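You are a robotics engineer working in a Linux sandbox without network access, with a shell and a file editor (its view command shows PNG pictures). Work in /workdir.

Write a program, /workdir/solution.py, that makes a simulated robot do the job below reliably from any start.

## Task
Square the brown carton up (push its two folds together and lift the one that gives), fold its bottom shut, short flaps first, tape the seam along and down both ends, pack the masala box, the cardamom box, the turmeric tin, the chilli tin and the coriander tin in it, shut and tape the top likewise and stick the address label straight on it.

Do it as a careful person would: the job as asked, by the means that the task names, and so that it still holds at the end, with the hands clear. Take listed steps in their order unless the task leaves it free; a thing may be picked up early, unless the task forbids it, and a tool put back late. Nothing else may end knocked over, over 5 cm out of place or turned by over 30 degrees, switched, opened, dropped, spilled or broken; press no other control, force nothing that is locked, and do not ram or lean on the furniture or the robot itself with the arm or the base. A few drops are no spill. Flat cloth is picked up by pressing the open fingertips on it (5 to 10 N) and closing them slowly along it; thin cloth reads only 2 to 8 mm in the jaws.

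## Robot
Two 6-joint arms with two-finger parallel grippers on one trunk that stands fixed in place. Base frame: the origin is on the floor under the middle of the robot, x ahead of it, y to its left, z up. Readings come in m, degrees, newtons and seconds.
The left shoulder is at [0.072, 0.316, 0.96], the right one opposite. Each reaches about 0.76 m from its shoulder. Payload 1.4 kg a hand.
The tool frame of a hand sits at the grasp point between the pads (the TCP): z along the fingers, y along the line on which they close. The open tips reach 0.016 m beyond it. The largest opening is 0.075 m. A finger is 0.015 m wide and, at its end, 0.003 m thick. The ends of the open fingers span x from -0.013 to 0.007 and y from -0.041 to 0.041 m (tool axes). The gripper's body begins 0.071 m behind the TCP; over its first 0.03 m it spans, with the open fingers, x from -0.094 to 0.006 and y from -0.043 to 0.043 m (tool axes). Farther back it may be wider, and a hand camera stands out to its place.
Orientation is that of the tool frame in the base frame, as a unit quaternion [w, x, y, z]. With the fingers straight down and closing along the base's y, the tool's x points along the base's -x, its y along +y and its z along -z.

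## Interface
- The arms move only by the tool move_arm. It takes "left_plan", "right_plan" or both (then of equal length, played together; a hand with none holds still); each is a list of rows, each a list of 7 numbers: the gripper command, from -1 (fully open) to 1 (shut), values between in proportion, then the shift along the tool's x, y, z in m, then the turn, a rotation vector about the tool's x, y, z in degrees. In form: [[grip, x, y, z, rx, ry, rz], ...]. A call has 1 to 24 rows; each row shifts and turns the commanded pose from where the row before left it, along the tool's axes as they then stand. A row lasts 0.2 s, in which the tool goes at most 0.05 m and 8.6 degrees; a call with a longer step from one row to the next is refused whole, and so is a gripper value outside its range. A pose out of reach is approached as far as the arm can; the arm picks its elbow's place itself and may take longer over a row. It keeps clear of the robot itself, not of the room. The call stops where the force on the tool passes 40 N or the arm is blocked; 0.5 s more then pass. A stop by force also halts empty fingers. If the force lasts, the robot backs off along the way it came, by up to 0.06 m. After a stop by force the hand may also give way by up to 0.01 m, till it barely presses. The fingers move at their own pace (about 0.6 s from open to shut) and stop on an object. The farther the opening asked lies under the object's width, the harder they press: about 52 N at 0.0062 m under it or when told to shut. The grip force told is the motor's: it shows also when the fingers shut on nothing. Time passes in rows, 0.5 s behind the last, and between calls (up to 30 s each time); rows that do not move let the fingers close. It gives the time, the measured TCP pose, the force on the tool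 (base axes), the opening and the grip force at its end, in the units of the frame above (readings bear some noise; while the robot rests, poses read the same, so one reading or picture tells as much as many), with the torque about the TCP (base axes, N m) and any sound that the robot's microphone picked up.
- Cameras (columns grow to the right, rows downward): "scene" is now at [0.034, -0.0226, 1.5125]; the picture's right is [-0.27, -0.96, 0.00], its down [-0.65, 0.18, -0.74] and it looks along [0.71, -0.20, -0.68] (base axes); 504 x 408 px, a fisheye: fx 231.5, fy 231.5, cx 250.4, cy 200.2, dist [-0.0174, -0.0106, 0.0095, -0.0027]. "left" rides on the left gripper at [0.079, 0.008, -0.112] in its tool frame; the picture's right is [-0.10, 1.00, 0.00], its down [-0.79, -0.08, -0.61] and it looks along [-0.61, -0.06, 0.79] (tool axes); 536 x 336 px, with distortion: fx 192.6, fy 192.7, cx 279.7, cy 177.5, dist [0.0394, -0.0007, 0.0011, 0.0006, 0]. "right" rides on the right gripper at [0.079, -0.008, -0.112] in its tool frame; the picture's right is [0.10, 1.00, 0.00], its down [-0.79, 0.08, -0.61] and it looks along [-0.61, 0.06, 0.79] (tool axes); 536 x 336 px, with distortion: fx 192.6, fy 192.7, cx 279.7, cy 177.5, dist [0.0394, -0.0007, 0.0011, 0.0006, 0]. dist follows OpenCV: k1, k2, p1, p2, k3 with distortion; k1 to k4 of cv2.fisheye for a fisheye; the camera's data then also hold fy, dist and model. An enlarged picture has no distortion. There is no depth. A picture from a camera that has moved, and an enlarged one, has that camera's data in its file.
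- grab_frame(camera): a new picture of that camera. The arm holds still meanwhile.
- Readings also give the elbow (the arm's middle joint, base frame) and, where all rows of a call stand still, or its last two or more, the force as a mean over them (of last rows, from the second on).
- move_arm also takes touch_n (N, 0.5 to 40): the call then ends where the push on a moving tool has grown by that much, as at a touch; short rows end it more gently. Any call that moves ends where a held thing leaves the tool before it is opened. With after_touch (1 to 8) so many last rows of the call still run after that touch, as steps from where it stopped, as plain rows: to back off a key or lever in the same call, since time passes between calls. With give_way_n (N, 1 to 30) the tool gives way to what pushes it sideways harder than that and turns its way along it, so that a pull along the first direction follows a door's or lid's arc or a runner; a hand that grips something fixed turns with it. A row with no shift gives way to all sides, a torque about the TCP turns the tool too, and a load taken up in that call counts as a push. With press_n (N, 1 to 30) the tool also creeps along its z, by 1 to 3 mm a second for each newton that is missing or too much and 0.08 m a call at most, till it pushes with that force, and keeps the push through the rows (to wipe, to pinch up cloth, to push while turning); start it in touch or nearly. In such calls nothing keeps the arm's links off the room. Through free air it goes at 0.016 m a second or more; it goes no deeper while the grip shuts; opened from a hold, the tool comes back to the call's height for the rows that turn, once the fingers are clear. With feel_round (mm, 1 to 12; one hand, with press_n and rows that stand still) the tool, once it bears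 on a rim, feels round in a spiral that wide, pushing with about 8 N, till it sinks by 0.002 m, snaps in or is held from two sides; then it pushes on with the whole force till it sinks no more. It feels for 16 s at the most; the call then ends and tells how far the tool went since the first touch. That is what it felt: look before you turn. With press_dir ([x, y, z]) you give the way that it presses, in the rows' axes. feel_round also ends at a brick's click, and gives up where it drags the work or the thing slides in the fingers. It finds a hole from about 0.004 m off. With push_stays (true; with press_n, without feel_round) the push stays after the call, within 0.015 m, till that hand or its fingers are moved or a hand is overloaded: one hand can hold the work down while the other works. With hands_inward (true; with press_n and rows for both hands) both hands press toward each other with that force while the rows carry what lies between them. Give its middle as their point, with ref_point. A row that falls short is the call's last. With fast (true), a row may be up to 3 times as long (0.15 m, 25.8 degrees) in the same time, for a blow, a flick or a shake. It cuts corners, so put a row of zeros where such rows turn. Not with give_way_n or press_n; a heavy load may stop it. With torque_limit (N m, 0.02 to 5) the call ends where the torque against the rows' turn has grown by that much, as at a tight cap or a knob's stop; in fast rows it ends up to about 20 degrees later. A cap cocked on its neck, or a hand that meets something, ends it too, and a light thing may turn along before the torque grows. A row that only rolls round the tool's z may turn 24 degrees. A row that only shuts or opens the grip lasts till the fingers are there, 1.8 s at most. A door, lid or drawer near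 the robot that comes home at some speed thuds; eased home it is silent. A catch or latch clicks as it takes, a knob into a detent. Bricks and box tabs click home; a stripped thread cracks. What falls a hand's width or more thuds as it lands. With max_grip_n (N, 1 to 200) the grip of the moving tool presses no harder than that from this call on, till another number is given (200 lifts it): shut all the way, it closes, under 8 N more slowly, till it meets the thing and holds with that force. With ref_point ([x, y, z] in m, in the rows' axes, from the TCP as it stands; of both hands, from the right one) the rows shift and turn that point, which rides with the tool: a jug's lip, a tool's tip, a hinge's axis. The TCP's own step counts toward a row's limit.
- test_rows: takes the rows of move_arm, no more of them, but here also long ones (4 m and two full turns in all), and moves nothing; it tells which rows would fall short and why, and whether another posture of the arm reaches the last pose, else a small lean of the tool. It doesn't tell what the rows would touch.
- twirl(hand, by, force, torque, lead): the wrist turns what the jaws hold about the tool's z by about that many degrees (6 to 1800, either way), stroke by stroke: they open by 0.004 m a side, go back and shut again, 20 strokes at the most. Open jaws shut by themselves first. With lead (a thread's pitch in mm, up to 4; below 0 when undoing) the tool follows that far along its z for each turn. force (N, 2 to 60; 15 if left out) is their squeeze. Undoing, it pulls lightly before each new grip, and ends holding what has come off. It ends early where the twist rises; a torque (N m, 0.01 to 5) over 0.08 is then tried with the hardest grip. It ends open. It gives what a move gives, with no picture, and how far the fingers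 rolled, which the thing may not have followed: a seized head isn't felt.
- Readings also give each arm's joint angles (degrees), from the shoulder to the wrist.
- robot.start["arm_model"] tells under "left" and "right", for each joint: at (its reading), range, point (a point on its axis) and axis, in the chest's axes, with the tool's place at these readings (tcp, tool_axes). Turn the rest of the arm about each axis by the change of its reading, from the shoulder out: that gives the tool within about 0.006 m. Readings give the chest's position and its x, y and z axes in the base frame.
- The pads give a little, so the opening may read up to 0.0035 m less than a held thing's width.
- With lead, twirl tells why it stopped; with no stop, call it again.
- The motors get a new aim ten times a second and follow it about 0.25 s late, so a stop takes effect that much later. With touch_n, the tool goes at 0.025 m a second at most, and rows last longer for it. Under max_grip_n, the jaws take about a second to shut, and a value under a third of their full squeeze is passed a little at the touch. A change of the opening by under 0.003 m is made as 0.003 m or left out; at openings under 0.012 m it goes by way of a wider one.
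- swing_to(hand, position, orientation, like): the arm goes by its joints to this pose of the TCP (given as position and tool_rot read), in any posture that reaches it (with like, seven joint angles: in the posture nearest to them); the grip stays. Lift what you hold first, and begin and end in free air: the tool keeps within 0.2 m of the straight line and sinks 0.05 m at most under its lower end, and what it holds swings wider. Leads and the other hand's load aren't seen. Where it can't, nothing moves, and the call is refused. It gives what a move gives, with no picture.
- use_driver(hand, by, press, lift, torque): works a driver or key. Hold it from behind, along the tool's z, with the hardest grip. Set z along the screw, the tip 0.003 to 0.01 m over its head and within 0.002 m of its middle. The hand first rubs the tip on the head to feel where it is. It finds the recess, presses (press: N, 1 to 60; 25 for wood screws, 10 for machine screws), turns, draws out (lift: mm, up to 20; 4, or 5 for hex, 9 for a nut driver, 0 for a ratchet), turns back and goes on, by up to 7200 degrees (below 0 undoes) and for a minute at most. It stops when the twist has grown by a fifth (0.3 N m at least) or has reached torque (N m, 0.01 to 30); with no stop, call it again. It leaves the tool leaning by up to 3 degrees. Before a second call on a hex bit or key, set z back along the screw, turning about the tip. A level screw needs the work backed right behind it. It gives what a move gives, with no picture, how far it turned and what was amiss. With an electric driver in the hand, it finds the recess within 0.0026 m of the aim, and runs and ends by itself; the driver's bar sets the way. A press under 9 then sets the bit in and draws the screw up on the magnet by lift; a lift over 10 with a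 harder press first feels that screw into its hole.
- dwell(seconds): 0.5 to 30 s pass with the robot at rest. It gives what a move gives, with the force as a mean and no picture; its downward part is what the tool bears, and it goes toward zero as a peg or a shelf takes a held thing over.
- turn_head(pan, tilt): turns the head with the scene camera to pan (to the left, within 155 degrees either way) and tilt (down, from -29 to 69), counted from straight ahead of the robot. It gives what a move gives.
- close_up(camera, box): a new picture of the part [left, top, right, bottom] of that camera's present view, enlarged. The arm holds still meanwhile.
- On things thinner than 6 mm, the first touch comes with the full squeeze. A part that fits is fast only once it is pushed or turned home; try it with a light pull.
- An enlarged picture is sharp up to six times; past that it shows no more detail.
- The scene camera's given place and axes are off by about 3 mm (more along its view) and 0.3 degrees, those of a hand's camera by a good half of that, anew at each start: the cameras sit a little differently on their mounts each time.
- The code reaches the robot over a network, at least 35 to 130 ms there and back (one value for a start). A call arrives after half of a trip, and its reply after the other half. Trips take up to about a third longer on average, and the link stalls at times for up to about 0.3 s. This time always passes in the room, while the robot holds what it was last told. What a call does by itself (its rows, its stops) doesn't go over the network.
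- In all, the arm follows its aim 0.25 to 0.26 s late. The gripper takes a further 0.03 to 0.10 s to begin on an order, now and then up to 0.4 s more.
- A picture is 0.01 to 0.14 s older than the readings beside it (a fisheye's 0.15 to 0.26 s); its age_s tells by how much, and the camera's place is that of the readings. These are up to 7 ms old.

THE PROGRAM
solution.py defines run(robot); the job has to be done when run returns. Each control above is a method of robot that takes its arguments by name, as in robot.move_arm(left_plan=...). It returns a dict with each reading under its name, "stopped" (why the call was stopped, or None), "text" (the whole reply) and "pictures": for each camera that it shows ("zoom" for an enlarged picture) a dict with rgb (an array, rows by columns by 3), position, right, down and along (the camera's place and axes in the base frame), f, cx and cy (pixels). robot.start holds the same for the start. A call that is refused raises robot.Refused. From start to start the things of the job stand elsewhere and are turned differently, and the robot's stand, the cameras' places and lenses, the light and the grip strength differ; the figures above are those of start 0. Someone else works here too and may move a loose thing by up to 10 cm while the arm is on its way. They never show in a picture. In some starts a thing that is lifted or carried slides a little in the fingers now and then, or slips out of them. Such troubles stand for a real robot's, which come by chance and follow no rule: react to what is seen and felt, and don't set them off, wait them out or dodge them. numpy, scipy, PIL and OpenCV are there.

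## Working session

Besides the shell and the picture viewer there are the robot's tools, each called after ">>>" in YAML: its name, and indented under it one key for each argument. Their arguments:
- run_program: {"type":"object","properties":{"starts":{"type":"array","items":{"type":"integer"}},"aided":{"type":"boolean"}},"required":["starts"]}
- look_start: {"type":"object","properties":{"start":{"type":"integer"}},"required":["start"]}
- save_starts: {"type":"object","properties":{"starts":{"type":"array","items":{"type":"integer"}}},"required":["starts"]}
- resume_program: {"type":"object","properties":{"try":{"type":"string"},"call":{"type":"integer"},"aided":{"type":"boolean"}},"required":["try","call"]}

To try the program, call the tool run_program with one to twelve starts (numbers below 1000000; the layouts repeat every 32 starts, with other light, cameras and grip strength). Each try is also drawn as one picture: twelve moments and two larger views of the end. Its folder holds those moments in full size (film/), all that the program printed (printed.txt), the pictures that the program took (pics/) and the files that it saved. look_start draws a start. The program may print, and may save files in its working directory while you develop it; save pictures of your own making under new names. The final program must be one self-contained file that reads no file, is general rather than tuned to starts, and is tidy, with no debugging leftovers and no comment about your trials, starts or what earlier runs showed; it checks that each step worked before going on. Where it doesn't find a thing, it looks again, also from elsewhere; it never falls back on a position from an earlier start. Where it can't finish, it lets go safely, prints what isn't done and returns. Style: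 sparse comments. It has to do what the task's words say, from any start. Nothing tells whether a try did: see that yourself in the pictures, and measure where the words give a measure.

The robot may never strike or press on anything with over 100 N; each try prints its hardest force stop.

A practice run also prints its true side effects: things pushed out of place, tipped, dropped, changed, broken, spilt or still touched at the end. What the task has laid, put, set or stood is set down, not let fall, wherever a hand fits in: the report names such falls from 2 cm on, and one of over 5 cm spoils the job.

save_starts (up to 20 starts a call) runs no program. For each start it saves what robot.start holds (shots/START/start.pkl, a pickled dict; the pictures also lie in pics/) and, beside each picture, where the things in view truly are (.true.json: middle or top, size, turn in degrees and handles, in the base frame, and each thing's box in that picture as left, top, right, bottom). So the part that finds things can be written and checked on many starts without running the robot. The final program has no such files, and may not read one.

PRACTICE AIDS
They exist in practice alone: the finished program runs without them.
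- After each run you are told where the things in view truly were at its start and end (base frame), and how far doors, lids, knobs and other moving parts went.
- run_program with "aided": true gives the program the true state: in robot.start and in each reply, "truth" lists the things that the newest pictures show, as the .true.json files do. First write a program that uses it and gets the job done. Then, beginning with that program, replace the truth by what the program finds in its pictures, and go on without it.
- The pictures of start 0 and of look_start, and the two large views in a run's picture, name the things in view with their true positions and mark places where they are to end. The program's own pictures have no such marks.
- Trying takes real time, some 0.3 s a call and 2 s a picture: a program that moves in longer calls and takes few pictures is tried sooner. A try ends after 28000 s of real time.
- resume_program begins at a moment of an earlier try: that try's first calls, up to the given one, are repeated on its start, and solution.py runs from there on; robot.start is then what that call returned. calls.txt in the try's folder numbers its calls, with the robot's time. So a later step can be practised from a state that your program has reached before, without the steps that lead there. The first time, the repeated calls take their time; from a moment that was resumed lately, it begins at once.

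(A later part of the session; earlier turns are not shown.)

```bash
cd /workdir; sed -n 1,420p dev/job.py
```

```text
class Failed(Exception):
    pass


BENCH = (0.435, 0.02, 149.0)


class Box:
    """The standing carton: t runs along the seam to the robot's left, n across it away from the robot."""

    def __init__(self, x, y, yaw, rim):
        self.c, self.yaw = vec(x, y, rim), yaw
        self.t = yawed(yaw) @ X
        self.n = np.cross(self.t, Z)

    def at(self, s=0.0, w=0.0, h=0.0):
        return self.c + s * self.t + w * self.n + h * Z

    def local(self, p):
        return (p - self.c) @ np.column_stack([self.t, self.n, Z])

    def block(self, above, around=0.0):
        high = self.c[2] + above - TABLE
        return [(self.at(h=above - high / 2), yawed(self.yaw), vec(LENGTH + around, WIDTH + around, high))]


def slab(pose, size, shift=(0, 0, 0)):
    """The block of a thing that stands on the table."""
    return vec(*pose[:2], TABLE + size[2] / 2) + yawed(pose[2]) @ shift, yawed(pose[2]), np.array(size)


def fingertip(arm, tip, R, push=None):
    """Waypoint that puts the shut fingers' tip there, pushing with that force."""
    p = tip - 0.016 * R[:, 2]
    return (*((p, R) if push is None else arm.loaded(p, R, (push, tip))), 1)


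class Bench(Body):
    """Knows where things are on the table."""

    def __init__(self, robot):
        super().__init__(robot)
        self.goods = {}
        self.gun = self.label = self.flat = None

    def rest(self, *arms):
        for a in arms or (self.L, self.R):
            p = vec(0.0, 0.54 if a is self.L else -0.44, 0.96)
            if np.linalg.norm(a.p - p) > 0.04:
                self.travel({a: (p, down(105 * a.side))})

    def back_off(self):
        """Sets down what the hands hold where it came from, and takes them clear."""
        for a in (self.L, self.R):
            a.resync()
            if a.source:
                with suppress(Upset):
                    p, R = a.source
                    self.travel({a: (p + 0.05 * Z, R)})
                    self.go(a, p, step=0.012)
            a.let_go()
        self.move({a: [(None, None, min(a.grip, opening(a.gap + 0.025)))] for a in (self.L, self.R)})
        for a in (self.L, self.R):
            with suppress(Upset):
                if self.room(a, a.q, a.gap)[0] < 0.02:
                    self.go(a, p := a.p + 0.04 * (Z - a.R[:, 2]), a.leant(p, a.R), step=0.02)
                self.rest(a)

    def persist(self, step, *args, tries=4):
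        for left in range(tries, 0, -1):
            try:
                return step(*args)
            except Upset as trouble:
                print('UPSET', step.__name__, args[:1], trouble)  #D
                self.back_off()
                if left == 1:
                    raise Failed(str(trouble))

    def attempt(self, step, *args):
        """Runs a step whose outcome is then looked at."""
        try:
            step(*args)
            self.rest()
        except Upset as trouble:
            print('UPSET', step.__name__, trouble)  #D
            self.back_off()

    def until(self, done, failure, step, *args, tries=5):
        for _ in range(tries):
            self.attempt(step, *args)
            if done():
                return
            print('AGAIN', failure)  #D
        raise Failed(failure)

    def without_arms(self, pic, spare=0.008):
        for a in (self.L, self.R):
            centres, radii = a.balls(a.q, a.gap, loaded=False)
            pic.cover(centres[0], radii + spare)
        return pic

    def look(self, at, half=80):
        """An enlarged picture from the head."""
        u = np.clip(self.whole.project(at), half, np.array(self.whole.rgb.shape[1::-1]) - half)
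        reply = self.robot.close_up(camera='scene', box=[float(v) for v in (*(u - half), *(u + half))])
        pic = self.without_arms(Picture(reply['pictures']['zoom'], self.whole.blue, self.mount))
        shot(self, pic, reply)  #D
        return pic

    def glance(self, arm):
        reply = self.robot.grab_frame(camera=arm.name)
        pic = Picture(reply['pictures'][arm.name])
        shot(self, pic, reply)  #D
        return pic

    def on_table(self, p):
        x, low, high = self.card
        return self.edge - 0.02 < p[0] < (x - 0.01 if low - 0.02 < p[1] < high + 0.02 else 0.85) and self.ends[0] < p[1] < self.ends[1]

    def survey(self):
        self.blocks['unseen'] = [slab((0.6, 0, 0), (0.8, 1.5, 0.09)), slab((0.8, 0, 0), (0.3, 0.6, 0.3)), slab((0.3, -0.72, 0), (1.5, 0.2, 1))]
        self.take(self.robot.turn_head(pan=0, tilt=58))
        self.rest()
        frame = self.robot.grab_frame(camera='scene')['pictures']['scene']
        self.mount = find_mount(self.without_arms(Picture(frame)))
        self.whole = Picture(frame, mount=self.mount)
        shot(self, self.whole)  #D
        self.edge, *self.ends, self.card = find_table(self.whole)
        x, low, high = self.card
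        del self.blocks['unseen']
        self.blocks['card'] = [(vec(x, (low + high) / 2, TABLE) + rot(Y, 20) @ (0.06, 0, 0.15), rot(Y, 20), vec(0.12, high - low, 0.3))]
        upright = self.whole.mask([CORNERS * (0.08, high - low, 0.3) + (x + 0.05, (low + high) / 2, TABLE + 0.15)])
        self.drawings = cv2.dilate(upright & (self.whole.card() > 0.1), np.ones((3, 3), np.uint8))
        self.blocks['wall'] = [slab((0.3, self.ends[0] - 0.12, 0), (1.5, 0.2, 1))]
        print('table', round(self.edge, 3), np.round(self.ends, 3), np.round(self.card, 3), (1000 * self.mount).round(1))  #D
        self.see_goods(*GOODS)
        self.see_tools()
        self.see_flat()
        self.gun_home = self.gun

    def search(self, what, places, find):
        """Looks at one place after the other till find makes something of the picture."""
        for at, half in places:
            self.picture = self.look(vec(*at, TABLE + 0.03), half)
            if (found := find(self.picture)) is not None:
                return found
            for a in (self.L, self.R):
                if not len(a.load) and self.room(a, a.q, a.gap)[0] > 0.01:
                    self.rest(a)
        raise Failed(f'{what} is not to be seen')

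    def note(self, name, pose):
        size = GOODS[name][0]
        self.goods[name] = pose
        self.blocks[name] = [slab(pose, size)] if size is PACKET else [slab((*pose[:2], a), size * (1, 0.45, 1)) for a in (0, 60, 120)]

    def see_goods(self, *names):
        missing = list(names)

        def find(pic):
            for name in list(missing):
                if (pose := find_goods(pic, name, lambda p: self.on_table(p) and p[1] > -0.12)) is not None:
                    err(self, name, pose)  #D
                    self.note(name, pose)
                    missing.remove(name)
            return None if missing else True

        self.search('one of the goods', (((0.42, 0.33), 100), ((0.35, 0.5), 65), ((0.6, 0.3), 65), ((0.45, 0.05), 80)), find)

    def note_gun(self, pose):
        self.gun = pose
        self.blocks['gun'] = [slab(pose, (0.112, 0.112, 0.058), (0.037, 0.0085, 0)), slab(pose, (0.14, 0.026, 0.042), (-0.084, -0.0178, 0)),
                              slab(pose, (0.08, 0.05, 0.058), (0.115, -0.038, 0))]

    def see_tools(self):
        def find(pic):
            gun, label = find_gun(pic, self.on_table), find_label(pic, lambda p: self.on_table(p) and p[1] < -0.1)
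            if gun is not None and label is not None:
                err(self, 'red tape gun', gun), err(self, 'address label', label)  #D
                self.note_gun(gun)
                self.label = label
                self.blocks['feeder'] = [slab(label, (0.12, 0.118, 0.075), (0.026, 0, 0)), slab(label, (0.114, 0.076, 0.075))]
                return True

        self.search('the tape gun or the label', (((0.42, -0.35), 85), ((0.45, -0.35), 115)), find)

    def see_flat(self):
        self.flat = self.search('the flat carton', (((0.42, 0.04), 85), ((0.45, 0.04), 115)), lambda pic: find_flat(pic, self.on_table))
        self.tube = vec(*self.flat, 2)
        self.blocks['carton'] = [slab(self.flat, (0.253, 0.37, 0.012))]
        err(self, 'flat', self.flat)  #D


GRASP_Z = TABLE + 0.028


class Handler(Bench):
    """Picks up and sets down the packets and tins with the left hand."""

    def best_pose(self, p, R, cost, gap, ignore, clear=0.012):
        """Index of the cheapest of these left-hand poses that is in reach, also from above, and has room."""
        L = self.L
        q, margin = L.chain.ik(p, R)
        ok = np.flatnonzero(np.minimum(margin, L.margin(p + 0.05 * Z, R)) > 4)
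        cost = cost + np.abs(q[:, 5]) * 0.6
        ok = ok[np.argsort(cost[ok])][:400]
        if len(ok):
            room = self.room(L, q[ok], gap, ignore=('table', 'carton', *ignore))
            if room.max() > 0:
                return ok[np.argmin(cost[ok] + 300 * np.maximum(clear - room, 0) + 50 * (room < 0))]

    def grasp(self, name, pitches, rolls=(0,)):
        """Orientation in which to take it, and its turn against the hand; None if there is none."""
        pose = self.goods[name]
        p = vec(*pose[:2], GRASP_Z)
        if GOODS[name][0] is TIN:
            yaws = [(heading(p - self.L.chain.base) + a, 0) for a in range(-90, 91, 15)]
        else:
            yaws = [(pose[2] + k + a, abs(a) / 7) for k in (0, 180) for a in (0, -11, 11, -22, 22)]
        ways = [(yawed(y) @ rot(Y, -a) @ rot(X, r) @ down(), c + abs(a - pitches[0]) / 10 + abs(r) / 4, a)
                for y, c in yaws for a in pitches for r in rolls]
        R, cost, pitch = (np.array(v) for v in zip(*ways))
        k = self.best_pose(np.tile(p, (len(R), 1)), R, cost, 0.075, (name,))
        return None if k is None else (R[k], pitch[k])

    def pick(self, name, way):
        L, pose = self.L, self.goods[name]
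        aim, (R, pitch) = vec(*pose[:2], GRASP_Z), way
        self.travel({L: (aim + 0.055 * Z, R, -1)})
        self.settle(L, within=0.004)
        seen = find_goods(self.glance(L), name, lambda p: np.linalg.norm((p - aim)[:2]) < 0.16)
        if seen is None:
            raise Upset(f'the {name} is not under the hand')
        across = unit(R[:, 1] * (1, 1, 0))
        off = lifted(seen - aim, 0)
        print('hover', name, pitch, round(1000 * off @ across), round(1000 * off @ np.cross(across, Z)), round(wrap(seen[2] - pose[2], 180)))  #D
        if abs(off @ across) > 0.018 or np.linalg.norm(off) > 0.02 + pitch ** 2 / 60000 or abs(wrap(seen[2] - pose[2], 180)) > 15 + pitch / 3:
            raise Upset(f'the {name} has been moved')
        aim = aim + across * (off @ across)
        self.go(L, aim, step=0.014)
        self.go(L, grip=1, max_grip_n=25)
        st(self, 'grip', L)  #D
        if not 0.03 < L.gap < 0.068:
            raise Upset(f'the {name} was missed')
        del self.blocks[name]
        L.load, L.source = np.array([[x, 0, 0.004, 0.026] for x in (-0.02, 0.02)]), (aim, R)
        self.go(L, aim + 0.045 * Z, step=0.025)

    def put(self, p, gap=0.075):
        L = self.L
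        self.go(L, p + 0.008 * Z, step=0.014)
        self.go(L, p - np.clip(L.p[2] - L.cp[2], -0.004, 0.008) * Z, step=0.008)
        st(self, 'put', L)  #D
        L.let_go()
        self.go(L, grip=opening(gap))

    def set_aside(self, name, zones):
        """Moves it to a free place near the left arm that lies in none of the zones."""
        L = self.L
        old = self.goods[name]
        way = self.grasp(name, range(0, 60, 8), (0, -12, 12))
        if way is None:
            raise Failed(f'the {name} is out of reach')
        spots = np.array([(x, y, GRASP_Z) for x in np.arange(self.edge + 0.045, 0.6, 0.015) for y in np.arange(0.3, self.ends[1] - 0.05, 0.015)])
        size = 0.03 if GOODS[name][0] is TIN else 0.045
        spots = spots[np.min([outside(spots, *k) for k in zones], axis=0) > size + 0.012]
        spare = np.min([np.full(len(spots), 1.0)] + [outside(spots, *k) for n in self.goods if n != name for k in self.blocks[n]], axis=0) - size
        reach = np.linalg.norm((spots - L.chain.base)[:, :2], axis=1)
        cost = 100 * np.maximum(0.04 - spare, 0) + 40 * np.maximum(reach - (0.44 if size < 0.04 else 0.5), 0) + 1e3 * (spare < 0.008)
        cost += 3 * np.linalg.norm(spots[:, :2] - old[:2], axis=1) + 40 * np.maximum(0.27 - reach, 0)
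        ahead = heading(np.cross(way[0][:, 1], Z))
        ways = [(spots[k], yawed(y - ahead) @ way[0], cost[k], y) for k in np.argsort(cost)[:40]
                for y in heading(spots[k] - L.chain.base) + vec(0, -20, 20, -40, 40)]
        p, R, cost, yaw = (np.array(v) for v in zip(*ways))
        if (k := self.best_pose(p, R, cost, 0.075, (name,))) is None:
            raise Failed(f'there is no free place for the {name}')
        self.pick(name, way)
        self.travel({L: (p[k] + 0.045 * Z, R[k])})
        self.settle(L, within=0.004)
        self.put(p[k] - 0.001 * Z)
        self.note(name, vec(*p[k, :2], yaw[k] * (size > 0.04)))
        self.go(L, p[k] + 0.06 * Z)

    def clear(self, zones):
        for _ in range(12):
            inside = [n for n, pose in self.goods.items() if min(outside(goods_shape(n, pose)[0], *k).min() for k in zones) < -0.004]
            if not inside:
                return
            try:
                self.set_aside(min(inside, key=lambda n: (self.grasp(n, range(0, 60, 8), (0, -12, 12)) is None, -self.goods[n][1])), zones)
            except Upset as trouble:
                print('UPSET', trouble)  #D
                self.back_off()
                self.see_goods(*self.goods)
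        raise Failed('the goods could not be moved out of the way')


BENCH_ZONE = slab((0.41, 0.035, 0), (0.42, 0.47, 0.2))


class Squarer(Handler):
    """Makes a standing tube of the flat carton."""

    def flat_goal(self):
        """Where the right hand has room at the fold."""
        x = max(0.385, self.edge + 0.08)
        for y in np.arange(0, 0.16, 0.01):
            q, _ = self.R.chain.ik(vec(x + 0.01, y - 0.21, TABLE + 0.018), rot(X, -4) @ down())
            if self.room(self.R, q, 0, ignore=('table', 'carton', *GOODS))[0] > 0.016:
                break
        return vec(x, y, 0)

    def flat_zones(self):
        goal = self.flat_goal()
        way = [self.flat + (goal - self.flat) * (min(2 * s, 1), min(2 * s, 1), s) for s in np.linspace(0, 1, 9)]
        return [BENCH_ZONE, slab(goal, (0.15, 0.16, 0.2), (0.04, 0.25, 0)), slab(goal, (0.29, 0.49, 0.2), (0, 0.025, 0)),
                *(slab(pose, (0.28, 0.4, 0.2)) for pose in way)]

    def slide_flat(self):
        """Draws the flat carton in front of the robot, under a fingertip of each hand."""
        arms = (self.L, self.R)
        for _ in range(5):
            self.see_flat()
            off = self.flat_goal() - self.flat
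            if -0.025 < off[0] < 0.015 and -0.025 < off[1] < 0.008 and abs(off[2]) < 6:
                return
            self.clear(self.flat_zones())
            by = np.clip(off[2], -42, 42)

            def tip(a, s):
                return lifted(self.flat + off * min(1.6 * s, 1), TABLE + 0.008) + yawed(by * (s - 0.5)) @ vec(-0.03, 0.095 * a.side, 0)

            def press(a, s, h=0.0, force=0.0, draw=0.0):
                push = draw * unit(tip(a, s) - tip(a, s - 0.5) + 1e-6) - force * Z
                return fingertip(a, tip(a, s) + h * Z, a.leant(tip(a, s) + 0.07 * Z, down()), push)

            self.travel({a: press(a, 0, 0.04) for a in arms})
            self.settle(*arms, within=0.004)
            deep = self.feel({a: press(a, 0) for a in arms}, -Z)
            self.move({a: [press(a, s, -deep[a], 7, 3.5) for s in np.linspace(0, 1, 6)[1:]] for a in arms}, step=0.016, rest=1)
            st(self, 'drawn')  #D
            self.move({a: [press(a, 1, -deep[a], 3), press(a, 1, 0.05)] for a in arms}, step=0.016)
            self.rest()
        raise Failed('the flat carton could not be drawn into reach')

    def see_tube(self, near):
        self.tube = self.search('the carton', ((near[:2] + (0.02, 0.05), 85), (near[:2], 115)),
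                                lambda pic: find_tube(pic.ignore(self.whole, self.drawings), near))
        s, c = sincos(self.tube[3])
        self.blocks['carton'] = [slab(self.tube, (0.253, LENGTH + WIDTH * abs(c), WIDTH * s + 0.005), (0, 0.075 - 0.075 * c, 0))]
        err(self, 'tube', self.tube)  #D

    def backstop(self, pose, force, off=0.0, h=0.0):
        """The left fingertip on the table at the fold that stays down."""
        F = yawed(pose[2])
        tip = vec(*pose[:2], self.floor + h) + F @ vec(0, 0.187 + off, 0)
        return fingertip(self.L, tip, F @ rot(X, -48) @ rot(Y, -5) @ down(), F @ vec(0, -force, -7 * (force > 0)))

    def lift_fold(self, tilt, squeeze):
        """Pushes the folds together and raises the right one."""
        L, R, pose = self.L, self.R, self.flat
        F = yawed(pose[2])
        fold, self.floor = vec(*pose[:2], TABLE) - 0.187 * F[:, 1], TABLE

        def push(force, inward, up, lean, onto=0.0):
            tip = fold + F @ vec(0, inward, up)
            return fingertip(R, tip, R.leant(tip + 0.016 * Z, F @ rot(X, lean) @ rot(Y, -5) @ down()), F @ vec(0, force, -onto))

        def arc(angle, force):
            s, c = sincos(angle)
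            return push(force, WIDTH * (1 - c), WIDTH * s - 0.004, 10)

        self.travel({L: self.backstop(pose, 0, 0.018, 0.03), R: push(0, -0.016, 0.04, 6)})
        self.settle(L, R)
        deep = self.feel({L: self.backstop(pose, 0, 0.018), R: push(0, -0.016, 0, tilt)}, -Z)
        self.floor, fold = TABLE - deep[L], fold - deep[R] * Z
        self.move({L: [self.backstop(pose, 7)], R: [push(7, 0, 0, tilt, 3)]}, step=0.006, rest=1)
        print('deep', deep.values()), st(self, 'touch')  #D
        fold = fold + F[:, 1] * ((R.tip - fold) @ F[:, 1])
        pose = pose + F[:, 1] * ((L.tip - lifted(pose, 0)) @ F[:, 1] - 0.187)
        self.move({L: [self.backstop(pose, f) for f in (14, squeeze, squeeze, squeeze)],
                   R: [push(14, 0, 0.015, tilt), push(squeeze, 0, 0.02, tilt), push(squeeze, 0, 0.022, tilt + 6), push(squeeze, 0, 0.025, tilt + 12)]},
                  step=0.005, turn=2, rest=1, strict=False)
        st(self, 'squeezed'), tr(self, 'now', 'brown carton')  #D
        angles = (22, 38, 55, 72, 88, 72, 55, 40)
        self.move({L: [self.backstop(pose, 6)] * len(angles), R: [arc(a, 8 if k < 2 else 4) for k, a in enumerate(angles)]}, step=0.014)
        tr(self, 'now', 'brown carton')  #D
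        self.move({L: [self.backstop(pose, 0, 0.015, 0.004), self.backstop(pose, 0, 0.05, 0.07)], R: [push(0, -0.01, 0.075, 10), push(0, -0.02, 0.16, 10)]}, step=0.02)

    def overbend(self, most):
        """Shears the tube past square, so that it springs back to square."""
        L, R, pose = self.L, self.R, self.tube.copy()
        F = yawed(pose[2])

        def hook(angle, h=0.0, back=0.0, push=(0, 0, 0)):
            s, c = sincos(angle)
            corner = vec(*pose[:2], TABLE) + F @ vec(0, -0.037 - WIDTH * c - back, WIDTH * s + np.interp(angle, (50, 80), (0, 0.0065)) + h)
            Rh = R.leant(corner + vec(0, 0.02, 0.02), F @ rot(X, np.interp(angle, (70, 110), (30, 20))) @ rot(Y, -10) @ down(), 3)
            ahead, up = Rh[:, 1] @ F[:, 1], Rh[2, 1]
            upper = corner + 0.042 * (ahead + up * min(c / s, up / ahead)) * F[:, 1]
            return (*R.loaded(upper - Rh @ vec(0, 0.021, 0.016), Rh, (F @ push, corner)), opening(0.042))

        start = np.clip(pose[3], 18, 90)
        self.travel({L: self.backstop(pose, 0, 0.025, 0.03), R: hook(start, 0.035, 0.03)})
        self.settle(L, R)
        self.move({L: [self.backstop(pose, 0, 0.02, 0.002), self.backstop(pose, 0, 0, 0.002)], R: [hook(start, 0, 0.03), hook(start, 0, 0.006)]}, step=0.01)
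        angles = np.linspace(start, 100, 5)[1:]
        self.move({L: [self.backstop(pose, 3)] * 4, R: [hook(a, push=(0, 3, -np.interp(a, (50, 90), (0, 10)))) for a in angles]}, step=0.014, rest=1)
        st(self, 'hooked'), tr(self, 'now', 'brown carton')  #D
        pose[:3] += F[:, 1] * np.clip((L.tip - lifted(pose, 0)) @ F[:, 1] - 0.187, 0, 0.02)
        self.move({L: [self.backstop(pose, 0, 0.04, 0.03), self.backstop(pose, 0, 0.13, 0.12)]})
        self.rest(L)
        self.move({R: [hook(a, push=(0, 1, -10)) for a in np.linspace(100, most, 5)[1:]]}, step=0.012, rest=8)
        st(self, 'over', R), tr(self, 'now', 'brown carton')  #D
        self.move({R: [hook(120), hook(100, 0.004), hook(80, 0.01), hook(75, 0.05, 0.03)]}, step=0.016)

    def square(self):
        lifts, bends = [(-4, 23), (-8, 26), (0, 26), (-4, 29), (-4, 26)], [136, 141, 145, 145]
```

```bash
cd /workdir; sed -n 420,760p dev/job.py
```

```text
        lifts, bends = [(-4, 23), (-8, 26), (0, 26), (-4, 29), (-4, 26)], [136, 141, 145, 145]
        while lifts and bends:
            if self.tube[3] < 15 or self.tube[3] < 45 and np.linalg.norm((self.tube[:3] - self.flat_goal()) * (1, 1, 0.003)) > 0.06:
                self.persist(self.slide_flat)
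                self.clear(self.flat_zones())
                self.attempt(self.lift_fold, *lifts.pop(0))
            else:
                self.clear([slab(self.tube, (0.15, 0.16, 0.2), (0.04, 0.24, 0)), slab(self.tube, (0.29, 0.49, 0.2), (0, 0.025, 0)), BENCH_ZONE])
                self.attempt(self.overbend, bends.pop(0))
            self.see_tube(self.tube)
            if self.tube[3] > 78:
                return
        raise Failed('the carton does not stay square')


CARRY_GRIP = (vec(-0.085, -0.0178, 0.026), down())
TAPE_GRIP = (vec(-0.047, -0.0178, 0.027), rot(Y, -15) @ tool(-Z, X))
GUN_BALLS = np.array([(x, -0.0178, 0.029, 0.017) for x in np.linspace(-0.14, -0.03, 6)]
                     + [(0.037 + 0.04 * np.cos(a), 0.0085 + 0.04 * np.sin(a), z, 0.015) for a in np.linspace(0, 6, 12) for z in (0.014, 0.044)]
                     + [(x, y, z, 0.012) for x, y in ((0.1425, -0.0505), (0.12, -0.04), (0.1, -0.03)) for z in (0.011, 0.047)])


def gun_hold(pose, grip, h=0.0):
    return vec(*pose[:2], TABLE + h) + yawed(pose[2]) @ grip[0], yawed(pose[2]) @ grip[1]


class Gunner(Squarer):
    """Handles the tape gun with the right hand."""

    def parking(self):
        """A place for the gun, clear of the carton, at which the hand can take it either way round."""
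        poses = np.array([(x, y, a) for x in np.arange(0.3, 0.5, 0.015) for y in np.arange(-0.3, -0.12, 0.015) for a in range(-75, -24, 5)])
        holds = [[np.array(v) for v in zip(*(gun_hold(k, grip, h) for k in poses))] for grip in (CARRY_GRIP, TAPE_GRIP) for h in (0, 0.065)]
        margin = np.min([self.R.margin(*hold) for hold in holds], axis=0)
        balls = np.array([placed([GUN_BALLS[:, :3]], k)[0] for k in poses])
        spare = [np.min([(outside(balls, *k) - GUN_BALLS[:, 3]).min(1) for k in blocks], axis=0) for blocks in
                 (self.blocks['feeder'] + self.blocks['card'], Box(*BENCH, TABLE + HEIGHT).block(0) + self.blocks['carton'])]
        inboard = balls[:, 6:, 0].min(1) - self.edge
        worth = np.min([margin / 6, spare[0] / 0.016, spare[1] / 0.035, inboard / 0.012], axis=0)
        print('parking', poses[worth.argmax()], worth.max().round(2))  #D
        if worth.max() < 0.3:
            raise Failed('there is no room for the tape gun')
        return poses[worth.argmax()]

    def take_gun(self, grip):
        R = self.R
        self.rest(R)
        self.see_tools()
        p, Rg = gun_hold(self.gun, grip)
        if min(R.margin(p, Rg), R.margin(p + 0.06 * Z, Rg)) < 0:
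            raise Failed('the tape gun is out of reach')
        self.travel({R: (p + 0.06 * Z, Rg, -1)})
        self.settle(R)
        pic = self.without_arms(self.glance(R), 0.002)
        seen = find_gun(pic, lambda q: True, [self.gun])
        off = None if seen is None else Rg.T @ (gun_hold(seen, grip)[0] - p)
        print('gun hover', seen is not None and ((1000 * off).round(), round(wrap(seen[2] - self.gun[2]), 1)))  #D
        if off is None or np.linalg.norm(off) > 0.022 or abs(wrap(seen[2] - self.gun[2])) > 12:
            raise Upset('the tape gun has been moved')
        p = p + 0.7 * off[1] * Rg[:, 1]
        self.go(R, p, step=0.012)
        self.go(R, grip=1, max_grip_n=200)
        st(self, 'gun', R)  #D
        if not 0.015 < R.gap < 0.04:
            raise Upset('the tape gun was missed')
        del self.blocks['gun']
        R.load, R.source = np.c_[(GUN_BALLS[:, :3] - grip[0]) @ grip[1], GUN_BALLS[:, 3]], (p, Rg)
        self.go(R, p + 0.06 * Z, step=0.02)

    def lay_gun(self, pose, grip):
        R = self.R
        p, Rg = gun_hold(pose, grip)
        self.travel({R: (p + 0.055 * Z, Rg)})
        self.settle(R, within=0.003)
        self.go(R, p - 0.001 * Z, step=0.01, rest=1)
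        st(self, 'laid', R)  #D
        R.let_go()
        self.go(R, grip=-1)
        self.note_gun(pose)
        self.go(R, p + 0.07 * Z, step=0.025)

    def move_gun(self, pose):
        self.take_gun(CARRY_GRIP)
        self.lay_gun(pose, CARRY_GRIP)

    def park_gun(self):
        self.park = self.parking()
        self.persist(self.move_gun, self.park)


UPSIDE_RIM, RIM = TABLE + HEIGHT + FLAP, TABLE + HEIGHT + 0.002


def flap_hold(yaw, pitch):
    """The right hand on a flap that leads off toward yaw, pitched down."""
    F = yawed(yaw) @ rot(Y, pitch)
    z = F @ yawed(35) @ X
    return tool(z, np.cross(z, F[:, 2]))


class Folder(Gunner):
    """Stands the carton up, folds its flaps and turns it over."""

    def see_box(self, rim, flaps, near=None):
        near = vec(*self.box.c[:2], self.box.yaw) if near is None else np.array(near)
        pose = self.search('the carton', ((near[:2] + (0.04, 0), 75), (near[:2], 115)),
                           lambda pic: find_box(pic.ignore(self.whole, self.drawings), near, rim, flaps))
        self.box, self.shear, self.flaps = Box(*pose[:3], rim), pose[3], pose[4:]
        self.blocks['carton'] = self.box.block(FLAP * sincos(min(abs(self.flaps)))[1], 0.01 - 2 * FLAP * min(sincos(min(self.flaps))[0], 0))
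        err(self, 'box', pose)  #D

    def take_flap(self, edge, yaw, pitch):
        R, hold, lying = self.R, flap_hold(yaw, pitch), pitch < 45
        g = edge + 0.014 * (yawed(yaw) @ X if lying else -Z)
        self.travel({R: (g - 0.055 * hold[:, 2], hold, opening(0.05))})
        self.settle(R, within=0.003)
        self.go(R, g + 0.008 * lying * Z, step=0.012)
        self.move({R: [(g + h * lying * Z, hold, grip) for h, grip in ((0.013, 0.4), (0.019, 0.9), (0.021, 1))]}, max_grip_n=200, rest=2)
        st(self, 'flap', R), tr(self, 'now', 'brown carton')  #D
        if not 0.0008 < R.gap < 0.008:
            raise Upset('the flap was missed')
        return g

    def stand_up(self, edge, yaw, end):
        """Takes the lying carton by the edge of its upper flap and raises it till it hangs over end."""
        g = self.take_flap(edge, yaw, 22)
        top = max(g[2] + 0.07, end[2] + 0.04)
        steps = ((0.1, g[2] + 0.035, 24), (0.35, (g[2] + 2 * top) / 3, 32), (0.6, top, 48), (0.85, top, 68), (1, end[2] + 0.012, 88))
        self.move({self.R: [(lifted(g + (end - g) * s, z), flap_hold(yaw + (-25 - yaw) * s, pitch)) for s, z, pitch in steps]}, step=0.016, turn=5)

    def set_down(self, edge, yaw):
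        """Sets the hanging carton down with the held flap's edge there, facing yaw."""
        R, hold = self.R, flap_hold(yaw, 88)
        self.go(R, edge + 0.012 * Z, hold, step=0.016, turn=6)
        self.settle(R, within=0.004)
        self.go(R, edge - 0.016 * Z, step=0.008)
        st(self, 'set', R), tr(self, 'now', 'brown carton')  #D
        self.go(R, grip=opening(0.04))
        self.blocks['carton'] = Box(*BENCH, edge[2]).block(0, 0.01)
        self.go(R, R.cp - 0.05 * hold[:, 2])
        self.rest()

    def stand_tube(self):
        self.rest()
        self.see_tube(self.tube)
        s, c = sincos(self.tube[3])
        edge = vec(*self.tube[:2], TABLE + 0.002) + yawed(self.tube[2]) @ vec(-HEIGHT / 2 - FLAP, 0.085 - WIDTH * c, WIDTH * s)
        goal = Box(*BENCH, UPSIDE_RIM)
        self.stand_up(edge, self.tube[2], vec(0.44, 0.01, UPSIDE_RIM + FLAP))
        self.set_down(goal.at(-0.01, -WIDTH / 2, FLAP), heading(-goal.n))
        self.see_box(UPSIDE_RIM, (0, 0, 0, 0), BENCH)

    def shear_back(self):
        """Holds both long flaps, carries the tube to its place and bends it a little past square."""
        L, R = self.L, self.R
        rim, past = self.box.c[2], np.clip(0.9 * self.shear + 7 * np.sign(self.shear), -35, 35) * (abs(self.shear) > 2.5)
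        now, goal = vec(*self.box.c[:2], self.box.yaw, self.shear), vec(*BENCH, -past)

        def holds(pose, back=0.0, gap=0.0):
            box = Box(*pose[:3], rim + FLAP - 0.016)
            half = (WIDTH / 2 + 0.001) * yawed(-pose[3]) @ box.n
            hands = {L: (box.c + half, tool(-Z - 0.6 * box.t, box.t)), R: (box.c - half, flap_hold(box.yaw - 270, 90))}
            return {a: (p - back * Q[:, 2], Q, opening(gap)) for a, (p, Q) in hands.items()}

        self.travel(holds(now, 0.055, 0.045))
        self.settle(L, R, within=0.003)
        self.play(holds(now, 0, 0.045), step=0.014)
        self.play(holds(now), max_grip_n=200)
        st(self, 'both'), tr(self, 'now', 'brown carton')  #D
        if not all(0.0008 < a.gap < 0.008 for a in (L, R)):
            raise Upset('a flap was missed')
        self.play(*(holds(now + (goal - now) * s) for s in (0.25, 0.5, 0.75, 1)), step=0.012, turn=4, rest=3)
        st(self, 'bent'), tr(self, 'now', 'brown carton')  #D
        self.play(holds((*BENCH, 0)), step=0.012, rest=1)
        self.play(holds((*BENCH, 0), 0, 0.035))
        self.blocks['carton'] = Box(*BENCH, rim).block(FLAP, 0.01)
        self.play(holds((*BENCH, 0), 0.055, 0.035))

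    def true_tube(self):
        for _ in range(4):
            if abs(self.shear) < 3.5 and np.linalg.norm(self.box.c[:2] - BENCH[:2]) < 0.015 and abs(self.box.yaw - BENCH[2]) < 5:
                return
            self.attempt(self.shear_back)
            self.see_box(self.box.c[2], self.flaps)
        if abs(self.shear) > 7:
            raise Failed('the carton does not stay square')

    def crease(self, end):
        """Pinches a short flap and tips it in. A mere push would shear the open tube flat."""
        R, wall = self.R, Box(*self.box.at(end * LENGTH / 2)[:2], self.box.yaw - self.shear, UPSIDE_RIM)

        def hold(angle, back=0.0, gap=0.0):
            s, c = sincos(angle)
            along = c * Z - s * end * wall.t
            Q = tool(np.interp(angle, (0, 55), (0.95, 0.7)) * wall.n - along, -wall.n)
            return wall.at(0, 0.005, -0.004) + 0.062 * along - back * Q[:, 2], Q, opening(gap)

        start = self.flaps[int(end < 0)]
        self.travel({R: hold(start, 0.055, 0.045)})
        self.settle(R, within=0.003)
        self.go(R, *hold(start, 0, 0.045), step=0.014)
        self.go(R, grip=1, max_grip_n=200)
        if not 0.0008 < R.gap < 0.008:
            raise Upset('a flap was missed')
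        self.move({R: [hold(a) for a in np.linspace(start, 57, 5)[1:]]}, turn=5, rest=1)
        st(self, 'crease', R), tr(self, 'now', 'brown carton')  #D
        self.move({R: [hold(42), hold(28), hold(28, 0, 0.03)]}, turn=5, rest=1)
        self.go(R, *hold(25, 0.06, 0.03))
        tr(self, 'now', 'brown carton')  #D

    def crease_flaps(self):
        for _ in range(5):
            if min(self.flaps[:2]) > 15:
                return
            self.attempt(self.crease, 1 if self.flaps[0] <= 15 else -1)
            self.see_box(UPSIDE_RIM, (*np.maximum(self.flaps[:2], 15), 0, 0))
        raise Failed('the short flaps do not fold')

    def flap_pose(self, arm, short, angle, face=1, force=0.0):
        """The shut fingertips on the flap of that arm's side, from outside (face 1) or from inside."""
        t, n = self.box.t, self.box.n
        inward = -arm.side * (t if short else n)
        aside = np.interp(angle, (0, 45), (0, 0.035)) * (arm.side > 0 and self.box.c[2] == RIM)
        hinge = self.box.c - (inward * LENGTH / 2 + 0.012 * n if short else inward * WIDTH / 2 + aside * t)
        if short and arm.side > 0:
            R = tool(-Z + np.interp(angle, (30, 120), (0.7, 0.45)) * inward, t)
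        elif short:
            R = tool(-Z + np.interp(angle, (-30, 0, 120), (0.95, 0.75, 0.45)) * n, -n)
        else:
            R = tool(-Z + (0.8 * inward - 0.7 * t if arm.side > 0 else 0.6 * inward - 0.1 * t), t)
        s, c = sincos(angle)
        along, normal = s * inward + c * Z, face * (s * Z - c * inward)
        tip = hinge + np.interp(angle, (0, 90), (0.064, 0.053)) * along + 0.006 * normal
        if face * angle < 0:
            tip = hinge + FLAP * along - 0.02 * Z - 0.006 * face * inward
        return fingertip(arm, tip, arm.leant(tip - 0.016 * R[:, 2], R, 2), -force * normal)

    def bar_pose(self, h):
        """The slanted back of the right fingers level over both short flaps."""
        R = rot(self.box.t, -5) @ tool(-Z - 0.79 * self.box.t, -self.box.t)
        return self.box.at(-0.058, -0.027, h) - R @ vec(-0.005, 0, 0.016), R, 1

    def reach_flaps(self, arms, short, angle, face=1):
        goal = {a: self.flap_pose(a, short, angle, face) for a in arms}
        over = {a: lifted(p, self.box.c[2] + 0.11) for a, (p, R, _) in goal.items()}
        self.travel({a: (over[a], a.leant(over[a], goal[a][1]), 1) for a in arms})
        self.settle(*arms, within=0.004)
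        self.move({a: [goal[a]] for a in arms}, step=0.02)

    def sweep(self, arms, short, start, end, face=1, force=0.0):
        angles = np.linspace(start, end, 2 + int(abs(end - start) / 15))[1:]
        self.move({a: [self.flap_pose(a, short, k, face, force) for k in angles] for a in arms}, step=0.016, rest=int(force > 0))

    def rise(self, *arms):
        self.move({a: [(p := lifted(a.cp, self.box.c[2] + 0.11), a.leant(p, a.cR))] for a in arms})

    def fold_short(self):
        arms, start = (self.L, self.R), max(min(self.flaps[:2]) - 15, -65)
        self.reach_flaps(arms, True, start)
        self.sweep(arms, True, start, 125, force=2)
        tr(self, 'now', 'brown carton'), print('short', [self.box.local(a.tip).round(3) for a in arms])  #D
        self.sweep(arms, True, 125, 50)
        self.rise(*arms)
        tr(self, 'now', 'brown carton')  #D

    def press_long(self, start):
        """Presses both long flaps home and lets them spring back."""
        arms = (self.L, self.R)
        self.sweep(arms, False, start, 75, force=3)
        self.sweep(arms, False, 75, 93, force=7)
        st(self, 'shut'), tr(self, 'now', 'brown carton')  #D
        self.sweep(arms, False, 93, 35)
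        self.rise(*arms)
        self.blocks['carton'] = self.box.block(0.055, 0.01)
        self.rest()
        self.see_box(self.box.c[2], (90, 90, 50, 50))

    def nip(self, end):
        """Squeezes a short flap flat against the inside of its wall, so that it springs back level."""
        R, Q = self.R, tool(-Z + 0.45 * self.box.n, -self.box.n)

        def straddle(h, gap=0.06, off=0.0):
            p = self.box.at(end * (LENGTH / 2 + 0.002 + off - gap / 2), 0.005, h) - 0.016 * Q[:, 2]
            return p, R.leant(p, Q, 3), opening(gap)

        self.travel({R: straddle(0.095, off=0.01)})
        self.go(R, *straddle(0.045, off=0.01))
        self.settle(R, within=0.003)
        self.move({R: [straddle(-0.01, off=0.01), straddle(-0.048, off=0.002)]}, step=0.012)
        self.move({R: [straddle(-0.048, gap) for gap in (0.045, 0.03, 0.018, 0.012)]}, max_grip_n=200, rest=2, strict=False)
        self.go(R, grip=opening(0.007), rest=2, strict=False)
        st(self, 'nip', R), tr(self, 'now', 'brown carton')  #D
        self.move({R: [straddle(-0.045, 0.03), straddle(-0.03, 0.05, 0.004), straddle(0.01, off=0.01), straddle(0.095)]}, step=0.02)
        tr(self, 'now', 'brown carton')  #D

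    def shut_bottom(self):
        """The short flaps have to lie level, or they jam the long ones."""
        arms = (self.L, self.R)
        self.fold_short()
        self.rest(self.L)
        for end in (-1, 1):
            self.nip(end)
        self.rest()
        self.see_box(UPSIDE_RIM, (90, 90, 0, 0))
        self.true_tube()
        self.reach_flaps(arms, False, -20)
        self.sweep(arms, False, -20, 45, force=2)
        tr(self, 'now', 'brown carton'), print('long', [self.box.local(a.tip).round(3) for a in arms])  #D
        self.press_long(45)

    def shut_top(self):
        """The goods stop the short flaps, so the right hand holds them down while the far flap goes over them."""
        L, R, box = self.L, self.R, self.box
        self.fold_short()
        start = max(min(self.flaps[2:]) - 20, -65)
        self.reach_flaps((L,), False, start)
        self.travel({R: self.bar_pose(0.1)})
        self.move({R: [self.bar_pose(0.05)]})
        self.settle(R)
        self.move({R: [self.bar_pose(-0.004)]}, step=0.012, rest=1)
        tr(self, 'now', 'brown carton')  #D
        self.sweep((L,), False, start, 54, force=3)
        st(self, 'long'), tr(self, 'now', 'brown carton')  #D
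        self.move({R: [self.bar_pose(0.055)]}, step=0.025)
        self.move({R: [self.bar_pose(0.085), self.bar_pose(0.12)], L: [self.flap_pose(L, False, a, 1, 3) for a in (62, 80)]}, step=0.02)
        tr(self, 'now', 'brown carton')  #D
        self.blocks['carton'] = box.block(0.07, 0.01)
        self.reach_flaps((R,), False, start)
        self.sweep((R,), False, start, 60, force=3)
        self.press_long(60)

    def clamp(self, centre, yaw, roll, force=0.0, off=0.0):
        """The open left fingertips and the shut right ones on the long walls, rolled with the carton."""
        n = yawed(yaw - 90) @ X
        left, right = (centre + s * (WIDTH / 2 + 0.0015 + off) * n for s in (1, -1))
        Rl, Rr = tool(rot(n, roll - 82) @ -Z - n, -n), tool(rot(n, roll - 58) @ -Z + n, n) @ rot(Z, -90)
        return {self.L: (*self.L.loaded(left - Rl @ (0.005, 0, 0.016), Rl, (-force * n, left)), opening(0.055)),
                self.R: (*self.R.loaded(right - Rr @ (0, 0, 0.017), Rr, (force * n, right)), 1)}

    def roll_over(self):
        """Takes the carton between the hands and lays it on its far end, the open side toward the robot."""
```

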